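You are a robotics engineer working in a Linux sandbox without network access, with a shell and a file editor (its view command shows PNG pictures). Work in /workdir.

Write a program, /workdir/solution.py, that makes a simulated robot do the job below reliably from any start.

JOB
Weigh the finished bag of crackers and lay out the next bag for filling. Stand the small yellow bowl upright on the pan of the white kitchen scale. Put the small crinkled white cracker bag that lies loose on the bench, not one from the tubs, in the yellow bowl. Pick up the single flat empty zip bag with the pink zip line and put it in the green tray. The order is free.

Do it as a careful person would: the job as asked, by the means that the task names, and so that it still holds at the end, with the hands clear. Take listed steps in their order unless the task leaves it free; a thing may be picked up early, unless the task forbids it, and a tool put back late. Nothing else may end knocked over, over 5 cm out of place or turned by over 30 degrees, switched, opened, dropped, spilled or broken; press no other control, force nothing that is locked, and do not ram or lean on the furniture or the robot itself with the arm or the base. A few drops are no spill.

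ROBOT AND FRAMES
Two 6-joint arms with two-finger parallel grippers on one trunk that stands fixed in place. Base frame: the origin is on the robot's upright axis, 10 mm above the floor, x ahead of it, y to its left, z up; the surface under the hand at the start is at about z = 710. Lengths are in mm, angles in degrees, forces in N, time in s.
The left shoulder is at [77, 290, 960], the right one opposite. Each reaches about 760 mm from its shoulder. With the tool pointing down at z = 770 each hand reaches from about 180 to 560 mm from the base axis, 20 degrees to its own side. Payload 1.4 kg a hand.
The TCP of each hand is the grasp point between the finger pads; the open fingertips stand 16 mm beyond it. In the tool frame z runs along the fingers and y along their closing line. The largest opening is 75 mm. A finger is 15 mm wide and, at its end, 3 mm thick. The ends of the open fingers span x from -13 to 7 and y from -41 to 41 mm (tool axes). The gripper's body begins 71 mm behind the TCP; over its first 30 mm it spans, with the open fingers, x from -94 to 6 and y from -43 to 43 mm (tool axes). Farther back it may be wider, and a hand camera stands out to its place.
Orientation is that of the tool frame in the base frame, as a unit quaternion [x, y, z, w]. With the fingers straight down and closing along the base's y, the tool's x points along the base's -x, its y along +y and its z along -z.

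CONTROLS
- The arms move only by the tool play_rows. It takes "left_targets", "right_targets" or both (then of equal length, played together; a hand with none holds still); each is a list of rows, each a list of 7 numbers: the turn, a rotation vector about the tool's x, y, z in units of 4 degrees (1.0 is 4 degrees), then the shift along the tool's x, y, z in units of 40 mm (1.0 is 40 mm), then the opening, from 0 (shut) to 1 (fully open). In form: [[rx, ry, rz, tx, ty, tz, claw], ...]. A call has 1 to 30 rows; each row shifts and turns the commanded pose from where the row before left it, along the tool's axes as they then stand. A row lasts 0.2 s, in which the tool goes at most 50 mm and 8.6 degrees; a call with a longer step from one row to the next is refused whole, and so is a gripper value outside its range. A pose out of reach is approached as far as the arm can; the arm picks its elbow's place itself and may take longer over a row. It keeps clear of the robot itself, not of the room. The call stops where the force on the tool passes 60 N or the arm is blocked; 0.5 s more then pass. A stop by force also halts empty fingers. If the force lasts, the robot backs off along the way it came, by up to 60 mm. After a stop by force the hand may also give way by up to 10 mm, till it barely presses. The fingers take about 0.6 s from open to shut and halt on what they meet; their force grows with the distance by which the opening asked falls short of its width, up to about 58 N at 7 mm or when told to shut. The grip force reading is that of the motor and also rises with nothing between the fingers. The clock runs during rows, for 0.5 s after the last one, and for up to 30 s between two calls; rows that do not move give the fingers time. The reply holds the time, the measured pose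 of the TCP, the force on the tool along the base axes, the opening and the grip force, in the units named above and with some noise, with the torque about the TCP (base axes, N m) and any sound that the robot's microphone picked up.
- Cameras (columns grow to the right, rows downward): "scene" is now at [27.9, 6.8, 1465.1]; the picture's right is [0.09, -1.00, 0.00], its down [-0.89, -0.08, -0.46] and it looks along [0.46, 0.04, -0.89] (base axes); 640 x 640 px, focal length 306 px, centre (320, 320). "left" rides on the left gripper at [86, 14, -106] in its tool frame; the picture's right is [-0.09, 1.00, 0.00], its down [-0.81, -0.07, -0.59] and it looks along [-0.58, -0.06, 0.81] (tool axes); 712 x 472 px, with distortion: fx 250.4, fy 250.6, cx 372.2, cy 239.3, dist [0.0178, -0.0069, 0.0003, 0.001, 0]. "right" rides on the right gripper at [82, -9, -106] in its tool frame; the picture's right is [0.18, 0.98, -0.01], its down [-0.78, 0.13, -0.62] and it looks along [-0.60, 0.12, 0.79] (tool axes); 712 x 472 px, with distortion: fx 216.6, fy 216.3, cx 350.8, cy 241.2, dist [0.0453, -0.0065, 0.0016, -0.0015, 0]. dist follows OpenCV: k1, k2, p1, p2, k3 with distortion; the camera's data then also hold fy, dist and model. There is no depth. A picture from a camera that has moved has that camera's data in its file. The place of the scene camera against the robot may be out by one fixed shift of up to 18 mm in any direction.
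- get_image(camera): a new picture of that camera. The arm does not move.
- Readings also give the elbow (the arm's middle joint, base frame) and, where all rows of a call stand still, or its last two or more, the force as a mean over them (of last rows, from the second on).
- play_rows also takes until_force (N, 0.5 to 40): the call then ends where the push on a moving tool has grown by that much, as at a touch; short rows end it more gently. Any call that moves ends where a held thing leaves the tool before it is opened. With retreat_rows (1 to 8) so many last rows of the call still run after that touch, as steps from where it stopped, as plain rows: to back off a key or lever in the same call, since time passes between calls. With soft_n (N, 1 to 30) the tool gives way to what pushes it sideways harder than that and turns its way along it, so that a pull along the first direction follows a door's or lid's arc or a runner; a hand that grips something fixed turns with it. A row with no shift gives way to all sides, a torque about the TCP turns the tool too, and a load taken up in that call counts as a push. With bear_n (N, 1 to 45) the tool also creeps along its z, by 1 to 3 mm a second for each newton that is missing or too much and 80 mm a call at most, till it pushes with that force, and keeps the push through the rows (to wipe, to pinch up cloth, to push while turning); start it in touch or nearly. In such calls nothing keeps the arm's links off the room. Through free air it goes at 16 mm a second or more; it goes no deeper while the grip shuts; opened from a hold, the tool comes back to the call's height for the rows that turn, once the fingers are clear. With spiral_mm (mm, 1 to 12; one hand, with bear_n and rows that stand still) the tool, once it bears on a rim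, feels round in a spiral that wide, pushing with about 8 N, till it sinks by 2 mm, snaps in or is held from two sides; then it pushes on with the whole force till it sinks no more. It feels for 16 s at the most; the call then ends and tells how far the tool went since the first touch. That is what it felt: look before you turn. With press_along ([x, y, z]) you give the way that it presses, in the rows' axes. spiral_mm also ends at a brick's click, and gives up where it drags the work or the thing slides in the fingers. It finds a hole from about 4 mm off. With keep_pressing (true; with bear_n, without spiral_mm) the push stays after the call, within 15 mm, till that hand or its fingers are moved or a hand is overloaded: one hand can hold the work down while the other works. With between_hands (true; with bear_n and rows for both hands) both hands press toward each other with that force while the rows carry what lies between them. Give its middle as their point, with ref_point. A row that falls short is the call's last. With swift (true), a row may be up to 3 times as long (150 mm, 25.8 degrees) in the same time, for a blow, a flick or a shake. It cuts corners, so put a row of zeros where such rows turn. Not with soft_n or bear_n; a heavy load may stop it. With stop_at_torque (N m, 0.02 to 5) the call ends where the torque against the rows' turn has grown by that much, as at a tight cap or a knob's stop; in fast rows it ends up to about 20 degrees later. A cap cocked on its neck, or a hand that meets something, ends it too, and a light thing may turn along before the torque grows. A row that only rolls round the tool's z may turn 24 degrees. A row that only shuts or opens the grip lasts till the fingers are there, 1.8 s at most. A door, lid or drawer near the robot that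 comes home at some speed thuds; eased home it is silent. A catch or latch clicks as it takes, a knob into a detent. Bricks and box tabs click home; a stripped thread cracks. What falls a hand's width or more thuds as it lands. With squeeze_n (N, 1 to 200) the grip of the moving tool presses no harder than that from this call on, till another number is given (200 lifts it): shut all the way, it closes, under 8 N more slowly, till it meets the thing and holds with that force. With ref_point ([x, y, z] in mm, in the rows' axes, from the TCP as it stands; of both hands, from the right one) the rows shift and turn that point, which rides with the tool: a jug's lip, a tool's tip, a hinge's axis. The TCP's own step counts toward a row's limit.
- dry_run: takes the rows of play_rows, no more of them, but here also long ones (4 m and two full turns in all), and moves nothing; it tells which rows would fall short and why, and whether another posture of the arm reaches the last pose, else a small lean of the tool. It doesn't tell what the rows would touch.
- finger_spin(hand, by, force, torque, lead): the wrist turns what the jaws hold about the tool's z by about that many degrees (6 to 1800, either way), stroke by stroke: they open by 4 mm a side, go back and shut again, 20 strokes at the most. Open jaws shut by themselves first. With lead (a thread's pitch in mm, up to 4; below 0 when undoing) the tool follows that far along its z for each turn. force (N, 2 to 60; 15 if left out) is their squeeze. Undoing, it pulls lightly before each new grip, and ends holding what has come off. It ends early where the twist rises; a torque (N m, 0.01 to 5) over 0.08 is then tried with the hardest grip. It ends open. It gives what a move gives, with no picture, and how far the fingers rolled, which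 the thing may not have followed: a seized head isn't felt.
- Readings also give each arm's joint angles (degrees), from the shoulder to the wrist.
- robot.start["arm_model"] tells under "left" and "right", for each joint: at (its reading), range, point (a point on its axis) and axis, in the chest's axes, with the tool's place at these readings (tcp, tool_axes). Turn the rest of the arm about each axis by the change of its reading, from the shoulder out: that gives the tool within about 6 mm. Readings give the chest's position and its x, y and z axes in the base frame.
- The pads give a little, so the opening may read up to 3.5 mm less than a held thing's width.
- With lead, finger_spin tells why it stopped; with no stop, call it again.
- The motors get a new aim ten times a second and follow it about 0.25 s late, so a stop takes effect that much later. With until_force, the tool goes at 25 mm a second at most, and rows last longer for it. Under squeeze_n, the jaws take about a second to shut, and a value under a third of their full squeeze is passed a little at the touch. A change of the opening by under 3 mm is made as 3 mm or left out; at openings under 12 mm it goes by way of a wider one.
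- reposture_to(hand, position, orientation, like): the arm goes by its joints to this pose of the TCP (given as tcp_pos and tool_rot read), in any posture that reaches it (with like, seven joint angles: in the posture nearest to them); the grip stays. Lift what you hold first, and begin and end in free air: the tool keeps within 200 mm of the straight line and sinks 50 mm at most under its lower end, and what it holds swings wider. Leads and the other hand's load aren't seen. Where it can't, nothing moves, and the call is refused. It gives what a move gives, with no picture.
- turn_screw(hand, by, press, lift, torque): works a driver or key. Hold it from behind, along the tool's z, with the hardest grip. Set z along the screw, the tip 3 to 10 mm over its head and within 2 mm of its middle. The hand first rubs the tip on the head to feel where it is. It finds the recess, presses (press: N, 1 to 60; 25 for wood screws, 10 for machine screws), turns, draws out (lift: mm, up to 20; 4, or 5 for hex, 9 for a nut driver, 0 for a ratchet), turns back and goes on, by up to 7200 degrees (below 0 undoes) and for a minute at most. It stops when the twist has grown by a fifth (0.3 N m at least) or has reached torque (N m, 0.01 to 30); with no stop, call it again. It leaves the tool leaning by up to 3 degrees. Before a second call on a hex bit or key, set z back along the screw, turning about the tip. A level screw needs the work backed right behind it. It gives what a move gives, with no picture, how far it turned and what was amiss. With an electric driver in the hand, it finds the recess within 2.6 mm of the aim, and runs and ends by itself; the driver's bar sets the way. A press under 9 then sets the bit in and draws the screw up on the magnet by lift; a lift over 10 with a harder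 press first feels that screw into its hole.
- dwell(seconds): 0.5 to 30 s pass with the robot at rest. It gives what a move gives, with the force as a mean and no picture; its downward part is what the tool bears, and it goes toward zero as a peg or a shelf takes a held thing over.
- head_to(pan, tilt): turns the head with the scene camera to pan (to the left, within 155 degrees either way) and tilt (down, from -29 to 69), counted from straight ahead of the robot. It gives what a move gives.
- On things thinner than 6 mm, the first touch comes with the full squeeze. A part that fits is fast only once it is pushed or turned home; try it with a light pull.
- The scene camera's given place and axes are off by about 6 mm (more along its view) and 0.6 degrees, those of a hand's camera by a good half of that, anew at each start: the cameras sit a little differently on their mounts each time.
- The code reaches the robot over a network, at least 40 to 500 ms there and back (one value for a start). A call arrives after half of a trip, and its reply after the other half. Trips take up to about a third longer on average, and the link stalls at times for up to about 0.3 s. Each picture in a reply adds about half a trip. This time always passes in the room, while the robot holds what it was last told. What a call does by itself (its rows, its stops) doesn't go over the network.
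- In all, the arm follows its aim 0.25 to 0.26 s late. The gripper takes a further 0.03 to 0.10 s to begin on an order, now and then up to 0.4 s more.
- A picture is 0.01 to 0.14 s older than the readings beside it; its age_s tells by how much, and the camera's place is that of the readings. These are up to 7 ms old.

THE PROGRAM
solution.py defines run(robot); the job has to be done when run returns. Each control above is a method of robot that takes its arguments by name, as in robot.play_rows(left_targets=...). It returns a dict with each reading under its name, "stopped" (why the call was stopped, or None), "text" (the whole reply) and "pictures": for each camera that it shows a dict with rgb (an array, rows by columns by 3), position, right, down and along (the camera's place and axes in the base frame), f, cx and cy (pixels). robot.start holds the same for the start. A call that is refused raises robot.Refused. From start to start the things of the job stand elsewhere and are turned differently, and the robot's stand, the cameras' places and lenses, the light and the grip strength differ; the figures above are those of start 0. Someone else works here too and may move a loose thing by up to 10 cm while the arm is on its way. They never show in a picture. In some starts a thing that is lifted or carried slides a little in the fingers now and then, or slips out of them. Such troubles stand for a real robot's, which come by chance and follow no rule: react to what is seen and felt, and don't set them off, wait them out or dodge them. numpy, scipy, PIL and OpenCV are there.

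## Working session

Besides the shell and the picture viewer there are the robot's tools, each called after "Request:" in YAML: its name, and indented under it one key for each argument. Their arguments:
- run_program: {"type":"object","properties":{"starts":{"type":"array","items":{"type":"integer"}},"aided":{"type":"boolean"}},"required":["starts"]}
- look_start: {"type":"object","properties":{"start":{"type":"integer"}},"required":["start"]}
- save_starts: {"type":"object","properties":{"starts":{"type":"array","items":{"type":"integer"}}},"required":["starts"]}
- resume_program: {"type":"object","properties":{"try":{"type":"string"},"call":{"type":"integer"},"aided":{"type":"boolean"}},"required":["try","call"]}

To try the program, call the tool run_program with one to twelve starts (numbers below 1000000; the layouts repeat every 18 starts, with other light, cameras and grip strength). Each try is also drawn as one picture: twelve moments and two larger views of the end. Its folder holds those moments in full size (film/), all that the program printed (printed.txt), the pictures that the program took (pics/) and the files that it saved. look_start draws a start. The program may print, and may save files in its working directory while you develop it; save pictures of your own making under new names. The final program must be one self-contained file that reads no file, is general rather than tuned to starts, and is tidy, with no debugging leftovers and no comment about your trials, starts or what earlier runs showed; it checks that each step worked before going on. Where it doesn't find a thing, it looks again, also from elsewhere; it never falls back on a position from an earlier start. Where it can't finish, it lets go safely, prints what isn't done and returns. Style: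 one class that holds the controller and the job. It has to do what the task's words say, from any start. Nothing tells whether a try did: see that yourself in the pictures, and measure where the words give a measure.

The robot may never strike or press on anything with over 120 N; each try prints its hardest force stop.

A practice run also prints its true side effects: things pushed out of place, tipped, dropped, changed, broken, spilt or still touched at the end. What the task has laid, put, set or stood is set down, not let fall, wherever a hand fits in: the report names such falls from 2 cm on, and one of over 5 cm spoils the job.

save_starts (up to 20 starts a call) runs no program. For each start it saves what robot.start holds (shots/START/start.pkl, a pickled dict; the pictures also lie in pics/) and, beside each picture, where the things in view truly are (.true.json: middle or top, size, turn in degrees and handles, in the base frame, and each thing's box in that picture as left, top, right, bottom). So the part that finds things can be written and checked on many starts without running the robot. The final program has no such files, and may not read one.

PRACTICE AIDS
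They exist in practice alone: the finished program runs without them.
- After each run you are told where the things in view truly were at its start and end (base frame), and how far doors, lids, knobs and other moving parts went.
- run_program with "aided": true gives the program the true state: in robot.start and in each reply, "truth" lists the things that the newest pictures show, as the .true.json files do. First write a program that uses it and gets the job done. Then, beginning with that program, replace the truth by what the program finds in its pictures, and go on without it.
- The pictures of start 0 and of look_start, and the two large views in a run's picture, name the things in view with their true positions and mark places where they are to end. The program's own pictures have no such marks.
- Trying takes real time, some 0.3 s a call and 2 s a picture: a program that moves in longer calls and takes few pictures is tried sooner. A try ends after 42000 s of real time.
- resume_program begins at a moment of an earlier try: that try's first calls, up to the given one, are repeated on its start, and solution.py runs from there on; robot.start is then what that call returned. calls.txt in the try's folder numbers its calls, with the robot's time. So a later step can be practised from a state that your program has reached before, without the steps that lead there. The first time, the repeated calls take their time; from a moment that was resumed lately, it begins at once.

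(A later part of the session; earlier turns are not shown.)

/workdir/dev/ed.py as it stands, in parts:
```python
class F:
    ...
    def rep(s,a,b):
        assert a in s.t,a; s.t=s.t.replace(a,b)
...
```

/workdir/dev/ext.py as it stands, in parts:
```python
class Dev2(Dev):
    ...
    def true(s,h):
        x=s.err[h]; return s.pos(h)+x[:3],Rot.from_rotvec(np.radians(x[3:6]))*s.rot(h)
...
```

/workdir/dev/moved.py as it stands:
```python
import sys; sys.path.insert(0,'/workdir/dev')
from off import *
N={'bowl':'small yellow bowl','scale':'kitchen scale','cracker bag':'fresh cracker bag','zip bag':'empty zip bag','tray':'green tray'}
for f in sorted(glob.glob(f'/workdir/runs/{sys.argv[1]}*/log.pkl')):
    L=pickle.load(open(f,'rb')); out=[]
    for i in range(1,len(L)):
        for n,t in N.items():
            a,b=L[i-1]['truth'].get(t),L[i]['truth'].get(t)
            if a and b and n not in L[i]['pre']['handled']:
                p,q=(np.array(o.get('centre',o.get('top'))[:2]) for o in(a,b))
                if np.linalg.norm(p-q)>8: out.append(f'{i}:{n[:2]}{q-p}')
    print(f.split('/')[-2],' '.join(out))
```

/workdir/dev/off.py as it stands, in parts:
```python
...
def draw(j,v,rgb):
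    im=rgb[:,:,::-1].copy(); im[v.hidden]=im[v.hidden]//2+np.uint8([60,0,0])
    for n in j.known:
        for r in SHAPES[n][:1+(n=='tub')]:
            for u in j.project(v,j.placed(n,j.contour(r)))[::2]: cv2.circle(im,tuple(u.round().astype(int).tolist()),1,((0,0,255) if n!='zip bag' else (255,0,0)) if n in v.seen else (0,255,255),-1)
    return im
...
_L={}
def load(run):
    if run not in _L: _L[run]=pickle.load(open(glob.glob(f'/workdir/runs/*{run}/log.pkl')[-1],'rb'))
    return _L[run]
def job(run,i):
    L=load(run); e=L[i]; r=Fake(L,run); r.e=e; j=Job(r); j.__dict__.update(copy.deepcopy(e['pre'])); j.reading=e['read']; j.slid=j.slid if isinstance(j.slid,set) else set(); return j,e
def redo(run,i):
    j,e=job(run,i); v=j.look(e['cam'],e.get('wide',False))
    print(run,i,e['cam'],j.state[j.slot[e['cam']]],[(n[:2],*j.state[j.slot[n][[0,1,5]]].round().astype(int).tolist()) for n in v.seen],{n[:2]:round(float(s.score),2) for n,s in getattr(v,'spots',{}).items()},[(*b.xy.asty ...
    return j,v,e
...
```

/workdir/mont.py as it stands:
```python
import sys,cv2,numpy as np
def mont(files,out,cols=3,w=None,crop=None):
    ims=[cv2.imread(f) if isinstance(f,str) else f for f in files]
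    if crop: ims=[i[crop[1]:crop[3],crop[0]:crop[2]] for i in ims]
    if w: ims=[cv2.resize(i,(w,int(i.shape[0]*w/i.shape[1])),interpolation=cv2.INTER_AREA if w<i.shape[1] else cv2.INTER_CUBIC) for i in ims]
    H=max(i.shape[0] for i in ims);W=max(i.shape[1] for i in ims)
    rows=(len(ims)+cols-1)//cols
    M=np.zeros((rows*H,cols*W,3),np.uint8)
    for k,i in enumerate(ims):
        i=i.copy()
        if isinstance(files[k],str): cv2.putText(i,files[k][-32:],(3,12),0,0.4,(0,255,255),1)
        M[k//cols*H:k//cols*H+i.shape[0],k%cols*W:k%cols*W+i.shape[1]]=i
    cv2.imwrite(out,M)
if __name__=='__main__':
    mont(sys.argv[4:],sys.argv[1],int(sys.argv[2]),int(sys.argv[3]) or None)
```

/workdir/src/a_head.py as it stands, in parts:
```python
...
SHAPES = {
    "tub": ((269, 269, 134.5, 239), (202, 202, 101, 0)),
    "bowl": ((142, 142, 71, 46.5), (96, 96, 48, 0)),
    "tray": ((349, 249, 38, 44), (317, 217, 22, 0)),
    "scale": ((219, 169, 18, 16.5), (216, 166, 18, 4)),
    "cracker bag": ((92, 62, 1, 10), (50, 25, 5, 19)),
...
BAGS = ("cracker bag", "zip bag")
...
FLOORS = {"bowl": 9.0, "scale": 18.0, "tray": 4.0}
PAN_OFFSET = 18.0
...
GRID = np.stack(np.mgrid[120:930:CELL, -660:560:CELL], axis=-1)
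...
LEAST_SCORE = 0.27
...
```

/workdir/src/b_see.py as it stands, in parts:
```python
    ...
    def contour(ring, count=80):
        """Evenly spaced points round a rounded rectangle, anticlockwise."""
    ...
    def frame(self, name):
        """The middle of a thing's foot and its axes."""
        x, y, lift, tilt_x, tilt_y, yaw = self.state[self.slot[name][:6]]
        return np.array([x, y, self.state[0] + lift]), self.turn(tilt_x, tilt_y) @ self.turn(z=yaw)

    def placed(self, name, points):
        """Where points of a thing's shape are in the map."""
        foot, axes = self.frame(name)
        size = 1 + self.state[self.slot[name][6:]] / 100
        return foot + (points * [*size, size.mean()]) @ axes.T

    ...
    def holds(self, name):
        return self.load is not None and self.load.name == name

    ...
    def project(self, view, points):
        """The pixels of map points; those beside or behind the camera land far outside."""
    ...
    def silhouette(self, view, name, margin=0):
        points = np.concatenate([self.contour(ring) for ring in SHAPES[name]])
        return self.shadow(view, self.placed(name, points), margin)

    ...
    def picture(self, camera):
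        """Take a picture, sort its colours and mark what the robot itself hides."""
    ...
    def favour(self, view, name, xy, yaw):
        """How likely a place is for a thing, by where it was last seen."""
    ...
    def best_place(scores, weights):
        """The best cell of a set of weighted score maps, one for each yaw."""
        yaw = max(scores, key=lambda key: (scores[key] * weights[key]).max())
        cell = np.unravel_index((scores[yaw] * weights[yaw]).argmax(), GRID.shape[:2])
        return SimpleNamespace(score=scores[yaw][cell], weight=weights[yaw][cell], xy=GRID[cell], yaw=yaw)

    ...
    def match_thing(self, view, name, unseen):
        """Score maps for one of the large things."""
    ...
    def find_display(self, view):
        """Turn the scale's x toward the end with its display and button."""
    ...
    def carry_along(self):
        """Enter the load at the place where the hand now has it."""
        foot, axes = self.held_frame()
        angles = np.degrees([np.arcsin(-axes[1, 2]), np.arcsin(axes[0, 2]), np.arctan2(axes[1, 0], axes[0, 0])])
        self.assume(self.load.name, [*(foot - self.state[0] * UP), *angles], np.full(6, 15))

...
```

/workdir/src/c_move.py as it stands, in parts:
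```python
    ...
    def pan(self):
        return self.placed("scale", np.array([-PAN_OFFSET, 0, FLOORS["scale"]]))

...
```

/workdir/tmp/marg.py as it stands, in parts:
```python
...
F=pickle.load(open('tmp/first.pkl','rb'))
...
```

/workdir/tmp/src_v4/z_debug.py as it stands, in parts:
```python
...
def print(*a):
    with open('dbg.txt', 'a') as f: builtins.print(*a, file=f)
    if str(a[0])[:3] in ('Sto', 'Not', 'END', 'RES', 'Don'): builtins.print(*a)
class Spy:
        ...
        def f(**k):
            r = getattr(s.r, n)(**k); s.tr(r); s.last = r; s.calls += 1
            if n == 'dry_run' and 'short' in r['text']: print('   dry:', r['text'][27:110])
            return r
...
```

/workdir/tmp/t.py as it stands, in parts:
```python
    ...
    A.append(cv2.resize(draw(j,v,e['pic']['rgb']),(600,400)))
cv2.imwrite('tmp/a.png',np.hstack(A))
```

```bash
cd /workdir && cat > tmp/vis.py <<'E'
exec(open('dev/off.py').read())
import re
out=[]
for d in sorted(glob.glob('runs/0[2-5]*')):
    run=d.split('/')[1]
    if run[:3] not in('029','033','034','052') or '2023' in run or not glob.glob(d+'/log.pkl'): continue
    L=load(run); lines={int(m[1]):m[0] for m in re.finditer(r'LOOK (\d+) .*',open(d+'/dbg.txt').read())}
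    for i in range(1,len(L)):
        j,e=job(run,i)
        if j.load: j.carry_along()
        if i+1<len(L): j.state[j.slot[e['cam']]]=L[i+1]['pre']['state'][j.slot[e['cam']]]
        v=j.picture(e['cam']); unseen=v.hidden
        for n in('bowl','tub','scale','tray'):
            if n in j.known and not j.holds(n):
                px=j.project(v,j.placed(n,j.contour(SHAPES[n][0]))).T[::-1]
                vis=(map_coordinates(unseen.view(np.uint8),px,order=0,cval=1)==0).mean()
                m=re.search(n[:2]+r'\((-?\d+),(-?\d+),(-?\d+)',lines[i])
                jump=None
                if m:
                    dd=np.array(m.groups(),float)-j.state[j.slot[n][[0,1,5]]]; jump=float(np.linalg.norm(dd*[1,1,2*(n in('scale','tray'))]))
                out.append((run,i,e['cam'],e.get('wide'),n,vis,jump,j.load.name if j.load else None))
            if n in j.known and n in('bowl','tub'): unseen=unseen|j.silhouette(v,n,3)
    del _L[run]
pickle.dump(out,open('tmp/vis.pkl','wb'))
E
time python3 tmp/vis.py && cat > tmp/vis2.py <<'E'
import pickle,numpy as np
O=pickle.load(open('tmp/vis.pkl','rb'))
for n in('bowl','tub','scale','tray'):
  for cam in(True,False):
    print(n,'scene' if cam else 'wrist')
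    for lo in np.arange(0,1,.1):
        S=[o for o in O if o[4]==n and (o[2]=='scene')==cam and lo<=o[5]<lo+.1+(lo>.85)]
        if S: print(f'   {lo:.1f} n{len(S)} seen{sum(o[6] is not None for o in S)}',[(o[0][9:],o[1],round(o[6])) for o in S if o[6] and o[6]>15])
E
python3 tmp/vis2.py
```

```text
bowl scene
   0.0 n14 seen0 []
   0.1 n20 seen1 []
   0.2 n30 seen8 []
   0.3 n9 seen8 []
   0.4 n25 seen24 [('2026', 5, 57), ('7009', 4, 66)]
   0.5 n21 seen21 [('110', 5, 61), ('2018', 5, 57), ('2027', 5, 51)]
   0.6 n27 seen27 [('117', 5, 53), ('2024', 5, 72)]
   0.7 n7 seen6 []
   0.8 n3 seen3 []
   0.9 n329 seen329 [('2027', 39, 24), ('2027', 41, 21), ('2028', 23, 16), ('2030', 32, 178), ('2030', 37, 16), ('2030', 40, 90), ('2030', 47, 85), ('2037', 35, 16)]
bowl wrist
   0.0 n299 seen0 []
   0.1 n25 seen2 []
   0.2 n58 seen38 [('2027', 6, 41), ('2030', 46, 36), ('2037', 1, 20)]
   0.3 n48 seen47 [('114', 6, 63), ('7012', 6, 97)]
   0.4 n39 seen38 [('120', 8, 75), ('2027', 40, 20), ('2030', 38, 96), ('2037', 13, 78)]
   0.5 n61 seen60 [('2030', 29, 171)]
   0.6 n19 seen16 [('7006', 1, 16)]
   0.7 n8 seen7 []
   0.8 n79 seen74 []
   0.9 n70 seen52 [('2030', 45, 49)]
tub scene
   0.7 n2 seen2 []
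   0.8 n15 seen15 []
   0.9 n640 seen640 []
tub wrist
   0.0 n603 seen0 []
   0.1 n87 seen0 []
   0.2 n83 seen0 []
   0.3 n27 seen0 []
   0.4 n30 seen0 []
   0.5 n18 seen0 []
   0.6 n14 seen0 []
   0.7 n6 seen0 []
   0.8 n3 seen0 []
   0.9 n3 seen0 []
scale scene
   0.0 n92 seen0 []
   0.1 n28 seen1 []
   0.2 n38 seen20 []
   0.3 n26 seen18 []
   0.4 n19 seen19 [('7003', 14, 29)]
   0.5 n25 seen24 [('2037', 35, 80)]
   0.6 n133 seen133 [('2030', 32, 172), ('7008', 24, 183)]
   0.7 n135 seen135 [('2030', 40, 64), ('2030', 47, 37)]
   0.8 n110 seen110 []
   0.9 n48 seen48 [('122', 9, 25)]
scale wrist
   0.0 n262 seen1 []
   0.1 n62 seen10 []
   0.2 n121 seen66 [('119', 1, 16)]
   0.3 n137 seen126 [('2030', 29, 105), ('2030', 38, 69), ('7008', 22, 182)]
   0.4 n168 seen168 [('2030', 31, 81), ('2037', 34, 80), ('7003', 13, 29)]
   0.5 n65 seen65 [('122', 8, 26), ('2030', 30, 20), ('2030', 45, 30), ('7009', 1, 17)]
   0.6 n38 seen38 [('2020', 1, 16), ('7006', 1, 18)]
   0.7 n13 seen13 []
   0.8 n2 seen2 []
tray scene
   0.0 n11 seen0 []
   0.1 n38 seen0 []
   0.2 n38 seen14 [('123', 28, 18), ('2019', 37, 37), ('2024', 24, 62), ('2037', 35, 17), ('7003', 24, 68), ('7010', 24, 63)]
   0.3 n22 seen18 [('115', 24, 66), ('2024', 28, 61), ('2027', 39, 16), ('7003', 28, 68), ('7010', 28, 63)]
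   0.4 n32 seen29 [('115', 30, 65), ('122', 3, 30), ('123', 32, 19), ('2019', 22, 30), ('2019', 16, 30)]
   0.5 n30 seen29 [('2019', 41, 35)]
   0.6 n19 seen18 [('2019', 24, 29), ('2019', 18, 29)]
   0.7 n6 seen6 [('122', 7, 29)]
   0.8 n13 seen13 []
   0.9 n442 seen442 [('2037', 32, 66)]
tray wrist
   0.0 n166 seen0 []
   0.1 n48 seen0 []
   0.2 n79 seen0 []
   0.3 n85 seen0 []
   0.4 n161 seen0 []
   0.5 n143 seen0 []
   0.6 n95 seen0 []
   0.7 n16 seen0 []
   0.8 n17 seen0 []
   0.9 n47 seen0 []
real	2m52.087s
user	2m49.457s
sys	0m1.789s
```

```bash
cd /workdir && cat > tmp/t1.py <<'E'
exec(open('dev/off.py').read())
ims=[]
for run,i in(('052_start7003',24),('052_start7003',26),('052_start7003',28),('052_start7010',24),('029_start115',24),('034_start2019',37),('034_start2019',16),('033_start122',3),('034_start2037',32),('034_start2037',35),('052_start7003',13),('034_start2037',34),('033_start122',8),('052_start7008',22),('052_start7006',1)):
    j,v,e=redo(run,i); im=draw(j,v,e['pic']['rgb'])
    if e['cam']=='scene': im=cv2.resize(im[110:428,80:560],(712,472))
    cv2.putText(im,f'{run} {i}',(3,20),0,.7,(0,255,255),2); ims.append(cv2.resize(im,(534,354)))
ims+= [ims[0]*0]*(-len(ims)%3)
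cv2.imwrite('tmp/a.png',np.vstack([np.hstack(ims[k:k+3]) for k in range(0,len(ims),3)]))
E
python3 tmp/t1.py; python3 dev/moved.py 034; python3 dev/moved.py 052
```

```text
052_start7003 24 scene [ 1.4 -0.4 -0.2  0.1  0.1 -0.4] [('bo', 482, 236, -82), ('tu', 656, 35, -90), ('sc', 496, 221, -52), ('tr', 605, -395, -63), ('cr', 486, 235, -20)] {'bo': 0.86, 'tu': 0.45, 'sc': 0.87, 'tr': 0.38} [(507, 246, -20, 0.82, 0.002), (456, 219, -30, 0.23, 0.002), (534, 192, 10, 0.16, 0.001)]
052_start7003 26 scene [ 1.4 -0.1 -0.   0.1  0.1 -0.4] [('bo', 482, 236, -81), ('tu', 656, 35, -90), ('sc', 496, 220, -52), ('cr', 486, 235, -20)] {'bo': 0.86, 'tu': 0.44, 'sc': 0.87, 'tr': 0.23} [(507, 246, -20, 0.83, 0.003), (456, 219, -30, 0.23, 0.002), (534, 192, 10, 0.16, 0.001)]
052_start7003 28 scene [ 1.4  0.2  0.   0.   0.1 -0.4] [('bo', 482, 236, -79), ('tu', 656, 35, -90), ('sc', 496, 220, -52), ('tr', 580, -339, -49), ('cr', 486, 235, -20)] {'bo': 0.85, 'tu': 0.45, 'sc': 0.87, 'tr': 0.74} [(507, 246, -20, 0.82, 0.003), (456, 219, -30, 0.22, 0.002), (534, 192, 10, 0.16, 0.001)]
052_start7010 24 scene [0.9 3.2 5.8 0.5 0.2 0.1] [('bo', 552, 268, -87), ('tu', 722, 56, -91), ('sc', 563, 254, -42), ('tr', 644, -366, -70), ('cr', 553, 270, 80)] {'bo': 0.86, 'tu': 0.49, 'sc': 0.85, 'tr': 0.31} [(576, 282, 80, 0.79, 0.003), (522, 261, 80, 0.25, 0.001), (549, 333, 50, 0.15, 0.003)]
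029_start115 24 scene [ 3.7 -1.1 -0.5  0.2  0.  -0.1] [('bo', 553, 187, -78), ('tu', 725, -8, -90), ('sc', 560, 172, -62), ('tr', 649, -402, -81), ('cr', 555, 187, -50)] {'bo': 0.81, 'tu': 0.58, 'sc': 0.87, 'tr': 0.31} [(579, 195, -50, 0.86, 0.0), (528, 174, -40, 0.22, 0.0), (561, 249, 40, 0.16, 0.0), (600, 141, 10, 0.15, 0.002)]
034_start2019 37 scene [ -3.1 -10.2   4.2   0.1  -0.1   0.1] [('bo', 495, 245, -107), ('tu', 665, 70, -91), ('sc', 511, 234, -43), ('cr', 503, 249, 20)] {'bo': 0.79, 'tu': 0.58, 'sc': 0.81, 'tr': 0.33} [(525, 261, 20, 0.88, 0.002), (483, 240, 20, 0.17, 0.003), (486, 312, 70, 0.18, 0.004)]
034_start2019 16 scene [-4.5 -9.1  3.   0.2 -0.2 -0.3] [('bo', 222, 79, -88), ('tu', 667, 69, -91), ('sc', 514, 235, -43), ('tr', 628, -322, -50)] {'bo': 0.45, 'tu': 0.57, 'sc': 0.9, 'tr': 0.37} []
033_start122 3 scene [  9.4  -2.1 -10.8  -0.2   0.3  -0.2] [('bo', 287, 119, -82), ('tu', 636, 31, -90), ('sc', 493, 207, -49), ('tr', 607, -410, -46)] {'bo': 0.98, 'tu': 0.6, 'sc': 0.9, 'tr': 0.36} []
034_start2037 32 scene [ -4.1 -18.4   0.3   0.3   0.6   0.3] [('bo', 502, 250, -81), ('tu', 666, 73, -90), ('sc', 510, 237, -42), ('tr', 583, -238, -56), ('cr', 520, 266, -60), ('zi', 467, -64, 99)] {'bo': 0.97, 'tu': 0.52, 'sc': 0.81, 'tr': 0.73} [(465, -63, -80, 0.58, 0.037), (543, 279, -60, 0.56, 0.003), (480, 228, -30, 0.18, 0.001), (786, -144, 50, 0.3, 0.001), (717, -102, 70, 0.31, 0.002)]
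034_start2037 35 scene [ -4.3 -18.4   0.3   0.3   0.6   0.2] [('bo', 506, 253, -86), ('tu', 665, 72, -90), ('sc', 510, 237, -42), ('tr', 578, -240, -65), ('cr', 523, 252, -150)] {'bo': 0.97, 'tu': 0.55, 'sc': 0.81, 'tr': 0.36} [(546, 264, 30, 0.48, 0.004), (531, 291, 40, 0.33, 0.004), (471, 252, 70, 0.17, 0.004)]
052_start7003 13 left [  2.1 -10.5   6.4  -1.7   4.6   1.4] [('sc', 476, 239, -52)] {'sc': 0.63} [(336, 57, 30, 0.27, 0.005)]
034_start2037 34 right [-1.1 -7.3 -2.  -1.4 -2.3  3.7] [('bo', 499, 248, -90), ('sc', 511, 238, -42), ('zi', 467, -64, 97)] {'bo': 0.57, 'sc': 0.42} [(462, -66, -80, 0.48, 0.127)]
033_start122 8 right [ 2.5  8.2 -0.1 -1.9 -4.3  4.6] [('bo', 287, 118, -79), ('sc', 471, 191, -45)] {'bo': 0.61, 'sc': 0.53} []
052_start7008 22 right [-2.1 -2.7 -0.7 -2.5  2.4  0.2] [('sc', 472, 251, -142), ('zi', 498, -129, -94)] {'bo': 0.0, 'sc': 0.56} [(492, -126, -90, 0.85, 0.09)]
052_start7006 1 right [-0.8 -9.3 -5.3 -1.8  3.2 -2.1] [('bo', 320, 154, -90), ('sc', 555, 300, -57), ('cr', 438, 17, 64), ('zi', 558, -62, 87)] {'bo': 0.73, 'sc': 0.6} [(441, 24, 60, 0.95, 0.002), (552, -63, 80, 0.8, 0.066)]
034_start2019 
034_start2022 
034_start2023 
034_start2024 
034_start2025 
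034_start2026 
034_start2027 
034_start2028 
034_start2029 
034_start2030 
034_start2031 
034_start2037 
052_start7002 
052_start7003 
052_start7004 
052_start7005 
052_start7006 
052_start7007 
052_start7008 
052_start7009 
052_start7010 
052_start7011 
052_start7012 
052_start7013 
```

View /workdir/tmp/a.png

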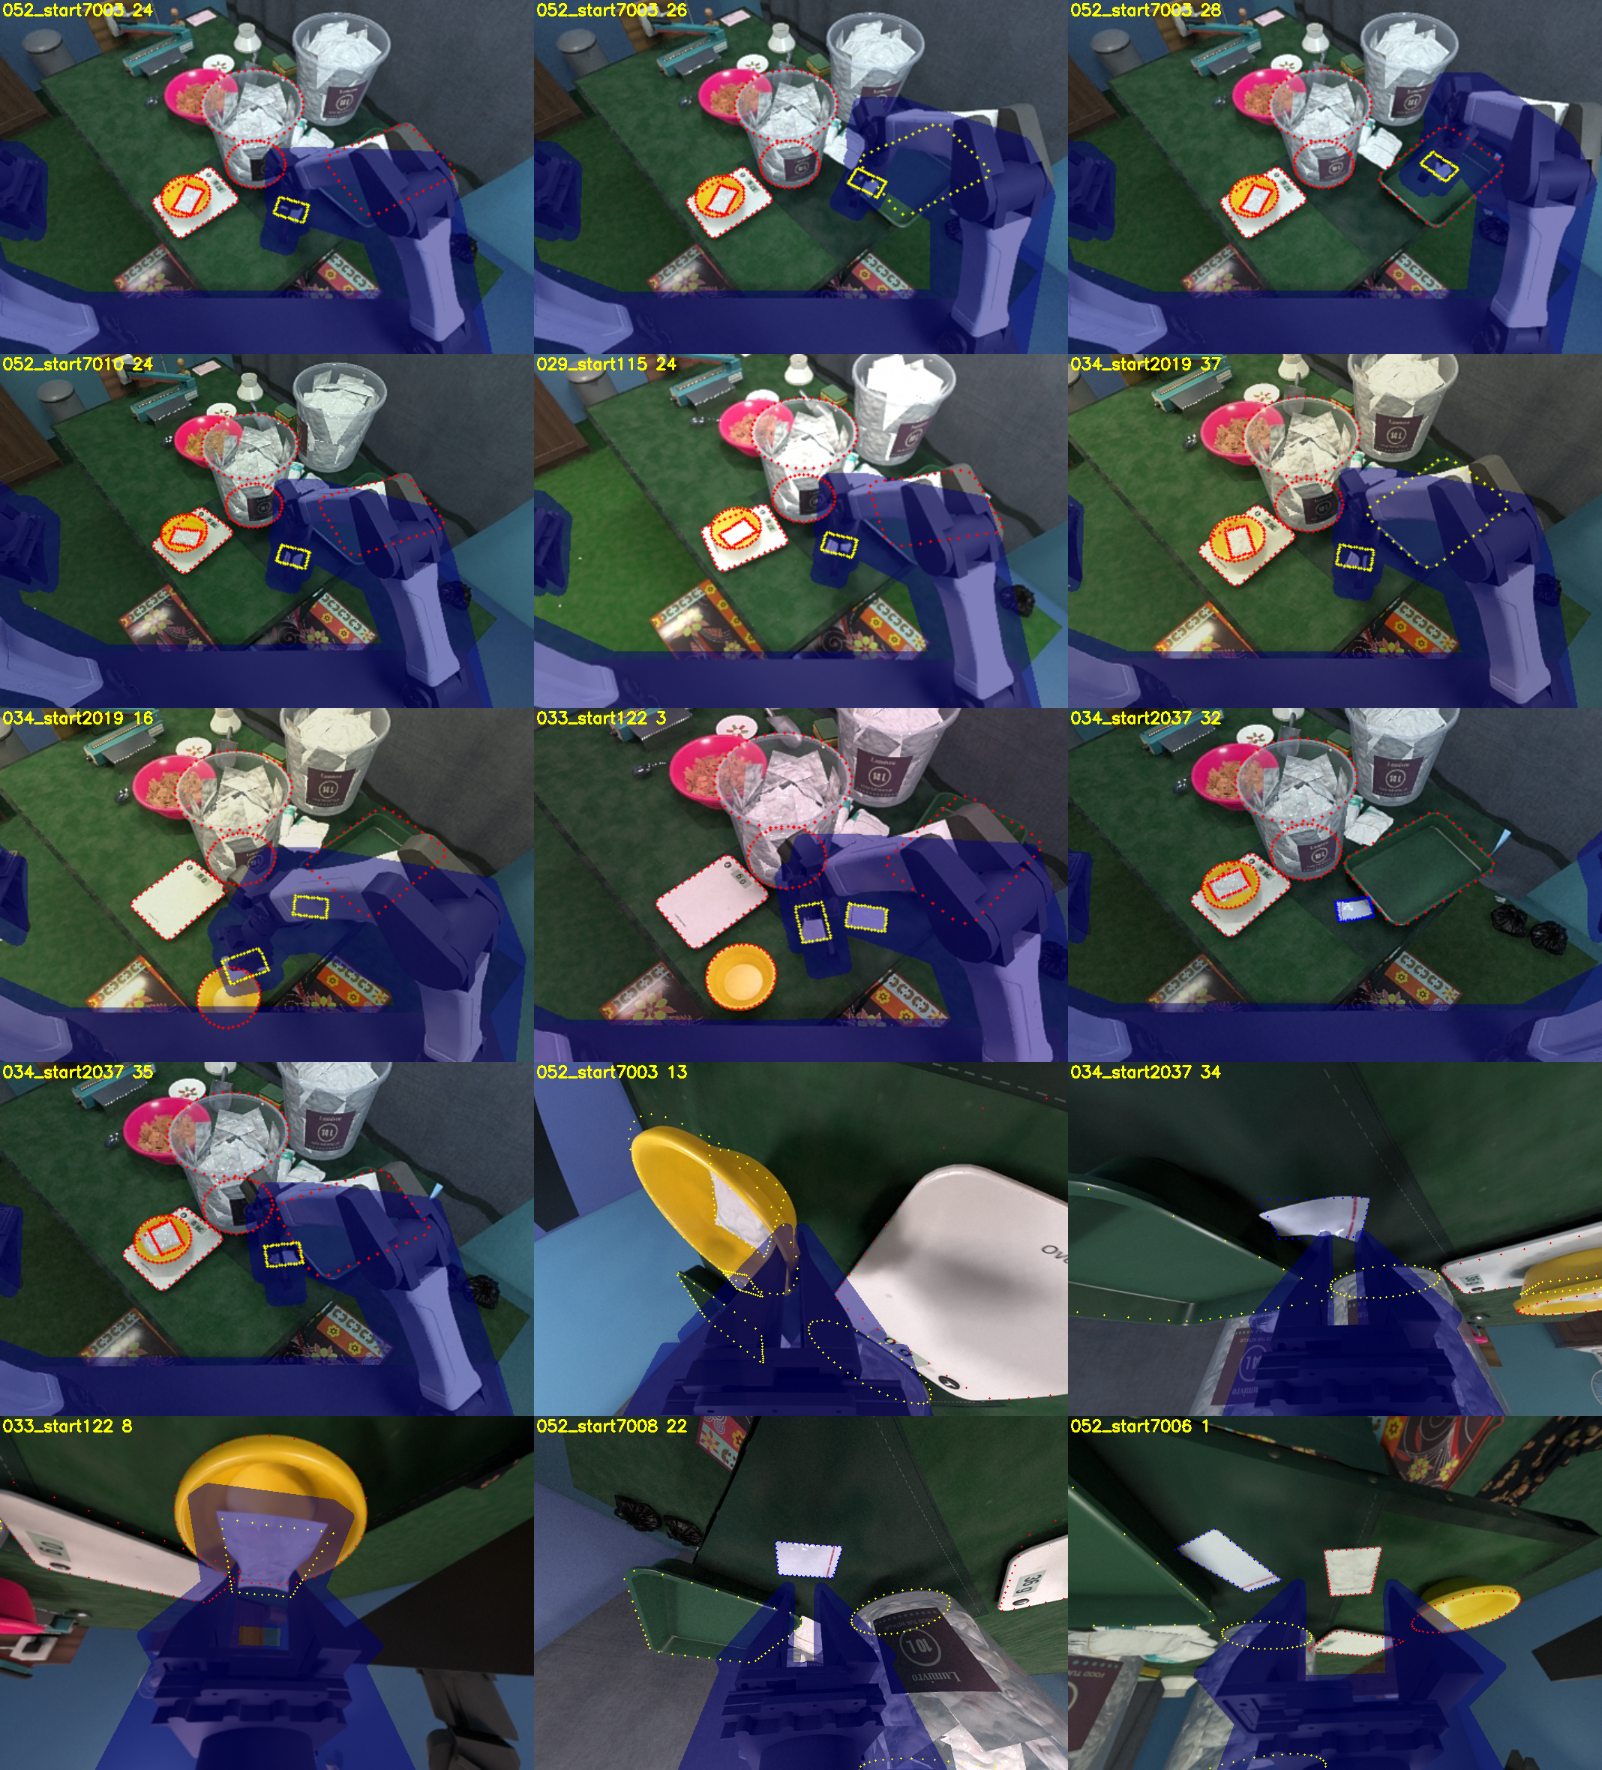

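```bash
cd /workdir && cat > tmp/t2.py <<'E'
exec(open('dev/off.py').read())
import re
O=pickle.load(open('tmp/vis.pkl','rb'))
S=[o for o in O if o[4]=='tray' and o[2]=='scene' and 0.15<o[5]<0.85]
res=[];prev=None
for run,i,cam,wide,n,vis,jump,ld in S:
    if prev and prev!=run: _L.pop(prev,None)
    prev=run; L=load(run)
    j,e=job(run,i)
    if j.load: j.carry_along()
    v=j.picture('scene'); v.wide=False
    nxt=[k for k in range(i,len(L)) if L[k].get('wide') and L[k]['cam']=='scene'][0]
    m=re.search(r'LOOK %d .* tr\((-?\d+),(-?\d+),(-?\d+)'%nxt,open(f'runs/{run}/dbg.txt').read()); true=np.array(m.groups(),float)
    unseen=v.hidden|j.silhouette(v,'tub',3)|j.silhouette(v,'bowl',3)
    sc=j.match_thing(v,'tray',unseen); sp=j.best_place(sc,{y:j.favour(v,'tray',GRID,y) for y in sc})
    err=np.linalg.norm([*(sp.xy-true[:2]),2*((sp.yaw-true[2]+90)%180-90)])
    res.append((round(float(sp.score),2),round(err),round(float(vis),2),run[9:],i,'LAST' if nxt==i+2 and ld=='zip bag' else ''))
for r in sorted(res):
    if r[1]>14 and r[0]>.26 or r[5]: print(r)
E
time python3 tmp/t2.py
```

```text
(0.27, 53, 0.3, '116', 24, '')
(0.28, 48, 0.24, '7009', 25, '')
(0.28, 54, 0.3, '113', 24, '')
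(0.29, 66, 0.21, '7004', 24, '')
(0.29, 97, 0.19, '117', 21, '')
(0.3, 25, 0.42, '2019', 14, '')
(0.3, 55, 0.29, '7005', 33, '')
(0.3, 179, 0.19, '2025', 23, '')
(0.31, 23, 0.26, '2017', 23, '')
(0.31, 23, 0.39, '2027', 39, '')
(0.31, 36, 0.45, '2019', 20, '')
(0.31, 43, 0.31, '115', 24, '')
(0.31, 49, 0.29, '7010', 24, '')
(0.31, 50, 0.3, '2024', 24, '')
(0.31, 55, 0.33, '7007', 26, '')
(0.31, 89, 0.2, '111', 3, '')
(0.31, 103, 0.19, '110', 28, '')
(0.31, 119, 0.16, '7005', 10, '')
(0.32, 26, 0.53, '2024', 3, '')
(0.32, 58, 0.24, '2019', 36, '')
(0.32, 115, 0.19, '7002', 21, '')
(0.33, 24, 0.4, '7010', 3, '')
(0.33, 57, 0.25, '2019', 37, '')
(0.33, 86, 0.21, '120', 26, '')
(0.34, 89, 0.21, '2028', 26, '')
(0.34, 92, 0.21, '111', 26, '')
(0.34, 136, 0.17, '108', 21, '')
(0.35, 93, 0.23, '125', 24, '')
(0.35, 119, 0.2, '2029', 25, '')
(0.35, 190, 0.21, '2017', 21, '')
(0.36, 37, 0.25, '2037', 35, '')
(0.36, 63, 0.44, '122', 3, '')
(0.37, 34, 0.3, '7011', 25, '')
(0.37, 35, 0.45, '2019', 16, '')
(0.37, 160, 0.2, '2028', 28, '')
(0.38, 44, 0.28, '7003', 24, '')
(0.38, 138, 0.23, '2031', 23, '')
(0.39, 31, 0.31, '2018', 25, '')
(0.39, 124, 0.19, '121', 28, '')
(0.39, 150, 0.16, '2016', 23, '')
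(0.4, 35, 0.46, '2019', 22, '')
(0.4, 108, 0.16, '2018', 23, '')
(0.41, 32, 0.26, '123', 28, '')
(0.42, 91, 0.26, '2028', 3, '')
(0.43, 6, 0.36, '7006', 29, 'LAST')
(0.46, 7, 0.39, '112', 31, 'LAST')
(0.53, 6, 0.46, '114', 27, 'LAST')
(0.53, 24, 0.4, '2037', 39, '')
(0.54, 5, 0.42, '2020', 31, 'LAST')
(0.54, 7, 0.41, '116', 30, 'LAST')
(0.55, 7, 0.39, '2027', 45, 'LAST')
(0.62, 6, 0.42, '7013', 28, 'LAST')
(0.62, 6, 0.44, '7010', 30, 'LAST')
(0.63, 7, 0.44, '2024', 30, 'LAST')
(0.65, 8, 0.54, '7002', 25, 'LAST')
(0.66, 9, 0.46, '117', 25, 'LAST')
(0.66, 9, 0.49, '108', 25, 'LAST')
(0.68, 8, 0.44, '7009', 29, 'LAST')
(0.69, 6, 0.5, '113', 28, 'LAST')
(0.71, 3, 0.53, '2025', 27, 'LAST')
(0.71, 6, 0.51, '7008', 28, 'LAST')
(0.72, 5, 0.6, '109', 26, 'LAST')
(0.72, 7, 0.54, '2016', 27, 'LAST')
(0.74, 4, 0.54, '111', 30, 'LAST')
(0.74, 6, 0.51, '2028', 30, 'LAST')
(0.74, 7, 0.6, '119', 31, 'LAST')
(0.75, 5, 0.51, '2019', 41, 'LAST')
(0.75, 5, 0.51, '7007', 32, 'LAST')
(0.75, 6, 0.51, '125', 28, 'LAST')
(0.75, 8, 0.64, '7003', 30, 'LAST')
(0.76, 4, 0.56, '2019', 40, 'LAST')
(0.76, 4, 0.57, '2029', 31, 'LAST')
(0.76, 4, 0.68, '123', 34, 'LAST')
(0.76, 5, 0.53, '2022', 29, 'LAST')
(0.76, 5, 0.54, '7011', 29, 'LAST')
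(0.76, 7, 0.51, '124', 25, 'LAST')
(0.76, 8, 0.62, '2031', 27, 'LAST')
(0.77, 7, 0.54, '115', 32, 'LAST')
(0.77, 7, 0.61, '2017', 25, 'LAST')
(0.77, 7, 0.64, '2018', 27, 'LAST')
(0.78, 5, 0.66, '121', 32, 'LAST')
(0.79, 6, 0.53, '2021', 28, 'LAST')
(0.8, 4, 0.56, '7005', 37, 'LAST')
(0.8, 4, 0.62, '7004', 28, 'LAST')
(0.8, 5, 0.59, '110', 32, 'LAST')
(0.81, 2, 0.56, '7012', 25, 'LAST')
(0.81, 4, 0.64, '122', 27, 'LAST')
(0.81, 5, 0.53, '2037', 41, 'LAST')
(0.82, 3, 0.61, '118', 25, 'LAST')
(0.83, 4, 0.53, '120', 30, 'LAST')
(0.84, 6, 0.57, '2026', 27, 'LAST')
real	3m4.285s
user	3m3.640s
sys	0m0.862s
```

```bash
cd /workdir && cp -r src tmp/src_v5 && cat dev/ed.py && cat > tmp/p1.py <<'E'
import sys; sys.path.insert(0,'dev')
from ed import F
with F('a_head') as f:
    f.rep('LEAST_SCORE = 0.27\n','LEAST_SCORE = 0.27\nLEAST_RIM = 0.42  # stray edges round an arm can match this much of the tray\'s rim\n')
    f.rep('        self.load = None\n','        self.toward_display = np.zeros(3)\n        self.load = None\n')
with F('b_see') as f:
    f.rep('near = view.wide | (away < (65 if name in BAGS else 170))','near = view.wide | (away < 65 if name in BAGS else away + 3 * twist < 170)')
    f.rep('if spot.score * spot.weight > LEAST_SCORE:\n                    self.note','if spot.score * spot.weight > LEAST_SCORE and (name != "tray" or spot.score > LEAST_RIM):\n                    self.note')
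    f.rep('''"""Turn the scale's x toward the end with its display and button."""''','''"""Add this picture's vote on which end of the scale has the display: the darker one."""''')
    f.rep('''        if shades[1] < 0.93 * shades[0]:
            self.state[self.slot["scale"][5]] += 180
''','''        self.toward_display += self.frame("scale")[1][:, 0] * np.clip(shades[1] - shades[0], -30, 30)
''')
with F('c_move') as f:
    f.rep('''    def pan(self):
        return self.placed("scale", np.array([-PAN_OFFSET, 0, FLOORS["scale"]]))''','''    def pan(self):
        """The middle of the scale's pan."""
        end = np.sign(self.frame("scale")[1][:, 0] @ self.toward_display)
        return self.placed("scale", np.array([-end * PAN_OFFSET, 0, FLOORS["scale"]]))''')
E
python3 tmp/p1.py && cat > tmp/t3.py <<'E'
exec(open('dev/off.py').read())
import re
for d in sorted(glob.glob('runs/0[2-5]*')):
    run=d.split('/')[1]
    if run[:3] not in('029','033','034','052') or '2023' in run or not glob.glob(d+'/log.pkl'): continue
    L=load(run); lines={int(m[1]):m[0] for m in re.finditer(r'LOOK (\d+) .*',open(d+'/dbg.txt').read())}; out=[]
    for i in range(0,len(L)-1):
        if 'bowl' in L[i]['pre']['handled']: break
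        if ' sc(' not in lines[i]: continue
        j,e=job(run,i); j.state=L[i+1]['pre']['state'].copy(); v=j.picture(e['cam']); j.find_display(v)
        if j.toward_display.any(): out.append(f"{i}{e['cam'][0]}{j.toward_display@[.64,-.77,0]:.0f}")
    print(run,*out); del _L[run]
E
python3 tmp/t3.py; python3 tmp/marg.py | tail -20
```

```text
class F:
    def __init__(s,n): s.p=f'/workdir/src/{n}.py'; s.t=open(s.p).read()
    def __enter__(s): return s
    def __exit__(s,e,*a):
        if e is None: open(s.p,'w').write(s.t)
    def rep(s,a,b):
        assert a in s.t,a; s.t=s.t.replace(a,b)
    def fn(s,name,new):
        import re
        i=s.t.index(f'    def {name}('); m=re.search(r'\n(    def |    @|    # ---|\ndef )',s.t[i:]); k=i+m.start()+1 if m else len(s.t)
        s.t=s.t[:i]+(new.strip('\n')+'\n\n' if new else '')+s.t[k:]
029_start108 0s30 9s30
029_start109 0s30 10s30
029_start110 0s30 9s30
029_start111 0s30 3s30 5s30 6r30 7s30 9s30
029_start112 0s30 2r30 3r30 4s30 6s30 10s30
029_start113 0s30 9s30
029_start114 0s30 9s30
029_start115 0s29 9s29 10l29 11l29
029_start116 0s30 3s30 9s30
029_start117 0s30 3s30 5s30 9s30
029_start118 0s29 9s29
029_start119 0s29 10s29
033_start120 0s29 3s29 5s29 9s29 11s29
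033_start121 0s30 9s30
033_start122 0s30 3s30 9s30
033_start123 0s30 11s30
033_start124 0s30 3s30 5s30 9s30
033_start125 0s28 9s28 10l28
033_start2016 0s30 9s30
033_start2017 0s30 9s30 10l30
033_start2018 0s30 9s30
033_start2019 0s30 2s30 13s30 15s30 17s30 20s30 22s30 24s30 26s30 28s30 30s30 33s30 36s30 38s30 40s30 42s30 44s30 46s30 48s30
033_start2020 0s30 2r30 3r30 4s30 6s30 10s30
033_start2021 0s30 9s30
034_start2019 0s30 11s30 14s30 16s30 18s30 20s30
034_start2022 0s30 9s30
034_start2024 0s30 3s30 5s30 9s30
034_start2025 0s30 3s30 5s30 9s30
034_start2026 0s29 9s29
034_start2027 0s29 9s29
034_start2028 0s29 3s29 4r29 5s29 9s29
034_start2029 0s30 11s30
034_start2030 0s30 3s30 9s30
034_start2031 0s30 11s30
034_start2037 0s30 16s30
052_start7002 0s30 9s30
052_start7003 0s30 9s30
052_start7004 0s30 9s30
052_start7005 0s30 7s30 10s30 12s30 14s30 16s30
052_start7006 0s30 1r30 2r30 3r30 4s30 6s30 10s30
052_start7007 0s30 9s30
052_start7008 0s30 10s30
052_start7009 0s29 10s29
052_start7010 0s30 3s30 5s30 9s30
052_start7011 0s30 3s30 5s30 9s30
052_start7012 0s29 9s29
052_start7013 0s29 9s29Traceback (most recent call last):
  File "/workdir/tmp/marg.py", line 16, in <module>
    for s,(r,e) in sorted(F.items(),key=lambda k:k[0]%18)[int(sys.argv[1])::2]:
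                                                              ~~~~~~~~^^^
IndexError: list index out of range
```

```bash
cd /workdir && cat tmp/marg.py; (OMP_NUM_THREADS=1 timeout 560 python3 tmp/marg.py 0 > tmp/m0.txt 2>&1 & OMP_NUM_THREADS=1 timeout 560 python3 tmp/marg.py 1 > tmp/m1.txt 2>&1; wait); wc -l tmp/m?.txt; head -5 tmp/m0.txt; tail -3 tmp/m0.txt tmp/m1.txt
```

```text
exec(open('dev/off.py').read())
import json
F=pickle.load(open('tmp/first.pkl','rb'))
def tru(s):
    T={}
    for c in ('scene','left','right'):
        t=json.load(open(f'/workdir/shots/{s%18}/pics/000_{c}.true.json')); t=t if isinstance(t,list) else t.get('things',t)
        for o in t: T[o['name']]=np.array(o.get('centre',o.get('top'))[:2])
    return {k:T[n] for k,n in (('bowl','small yellow bowl'),('scale','kitchen scale'),('tray','green tray'),('cracker bag','fresh cracker bag'),('zip bag','empty zip bag')) if n in T}
class J(Job):
    def best_place(s,scores,weights):
        b=Job.best_place(scores,weights)
        m=np.max([scores[y]*weights[y] for y in scores],0); far=np.linalg.norm(GRID-b.xy,axis=2)>110
        b.second=(m*far).max()/.75; b.at=GRID[np.unravel_index((m*far).argmax(),m.shape)]; return b
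if __name__=='__main__':
  for s,(r,e) in sorted(F.items(),key=lambda k:k[0]%18)[int(sys.argv[1])::2]:
    rb=Fake([e],r); rb.e=e; j=J(rb); j.reading=e['read']; T=tru(s)
    v=j.picture('scene'); v.wide=True; v.before=j.state.copy(); j.gauge(v); j.spot_things(v); j.spot_bags(v)
    print('%2d'%(s%18),'%4d'%s,' '.join(f"{n[:2]} {b.score*b.weight/.75:.2f}/{b.second:.2f}"+('!!' if n in T and np.linalg.norm(T[n]-b.xy)>50 else '') for n,b in v.spots.items()),[f'{b.score:.2f}:{b.pink:.3f}' for b in v.bags],[n for n in BAGS if n in T and (n not in j.known or np.linalg.norm(j.frame(n)[0][:2]-T[n])>45)])
  33 tmp/m0.txt
  32 tmp/m1.txt
  65 total
 0   18 bo 1.00/0.13 tu 0.64/0.31 sc 0.93/0.40 tr 0.70/0.38 ['0.90:0.030', '0.89:0.002', '0.18:0.003', '0.13:0.002'] []
 0  108 bo 0.98/0.06 tu 0.63/0.32 sc 0.88/0.41 tr 0.69/0.39 ['0.87:0.025', '0.86:0.003', '0.17:0.001', '0.13:0.001'] []
 1   19 bo 1.00/0.02 tu 0.60/0.34 sc 0.92/0.39 tr 0.71/0.39 ['0.93:0.002', '0.88:0.025', '0.18:0.001', '0.14:0.002'] []
 1  109 bo 0.99/0.01 tu 0.59/0.30 sc 0.91/0.40 tr 0.72/0.38 ['0.93:0.002', '0.90:0.020', '0.19:0.001', '0.13:0.003'] []
 2   38 bo 0.99/0.00 tu 0.60/0.33 sc 0.92/0.40 tr 0.66/0.47 ['0.72:0.028', '0.81:0.002', '0.66:0.001', '0.18:0.002', '0.13:0.004'] []tail: option used in invalid context -- 3
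```

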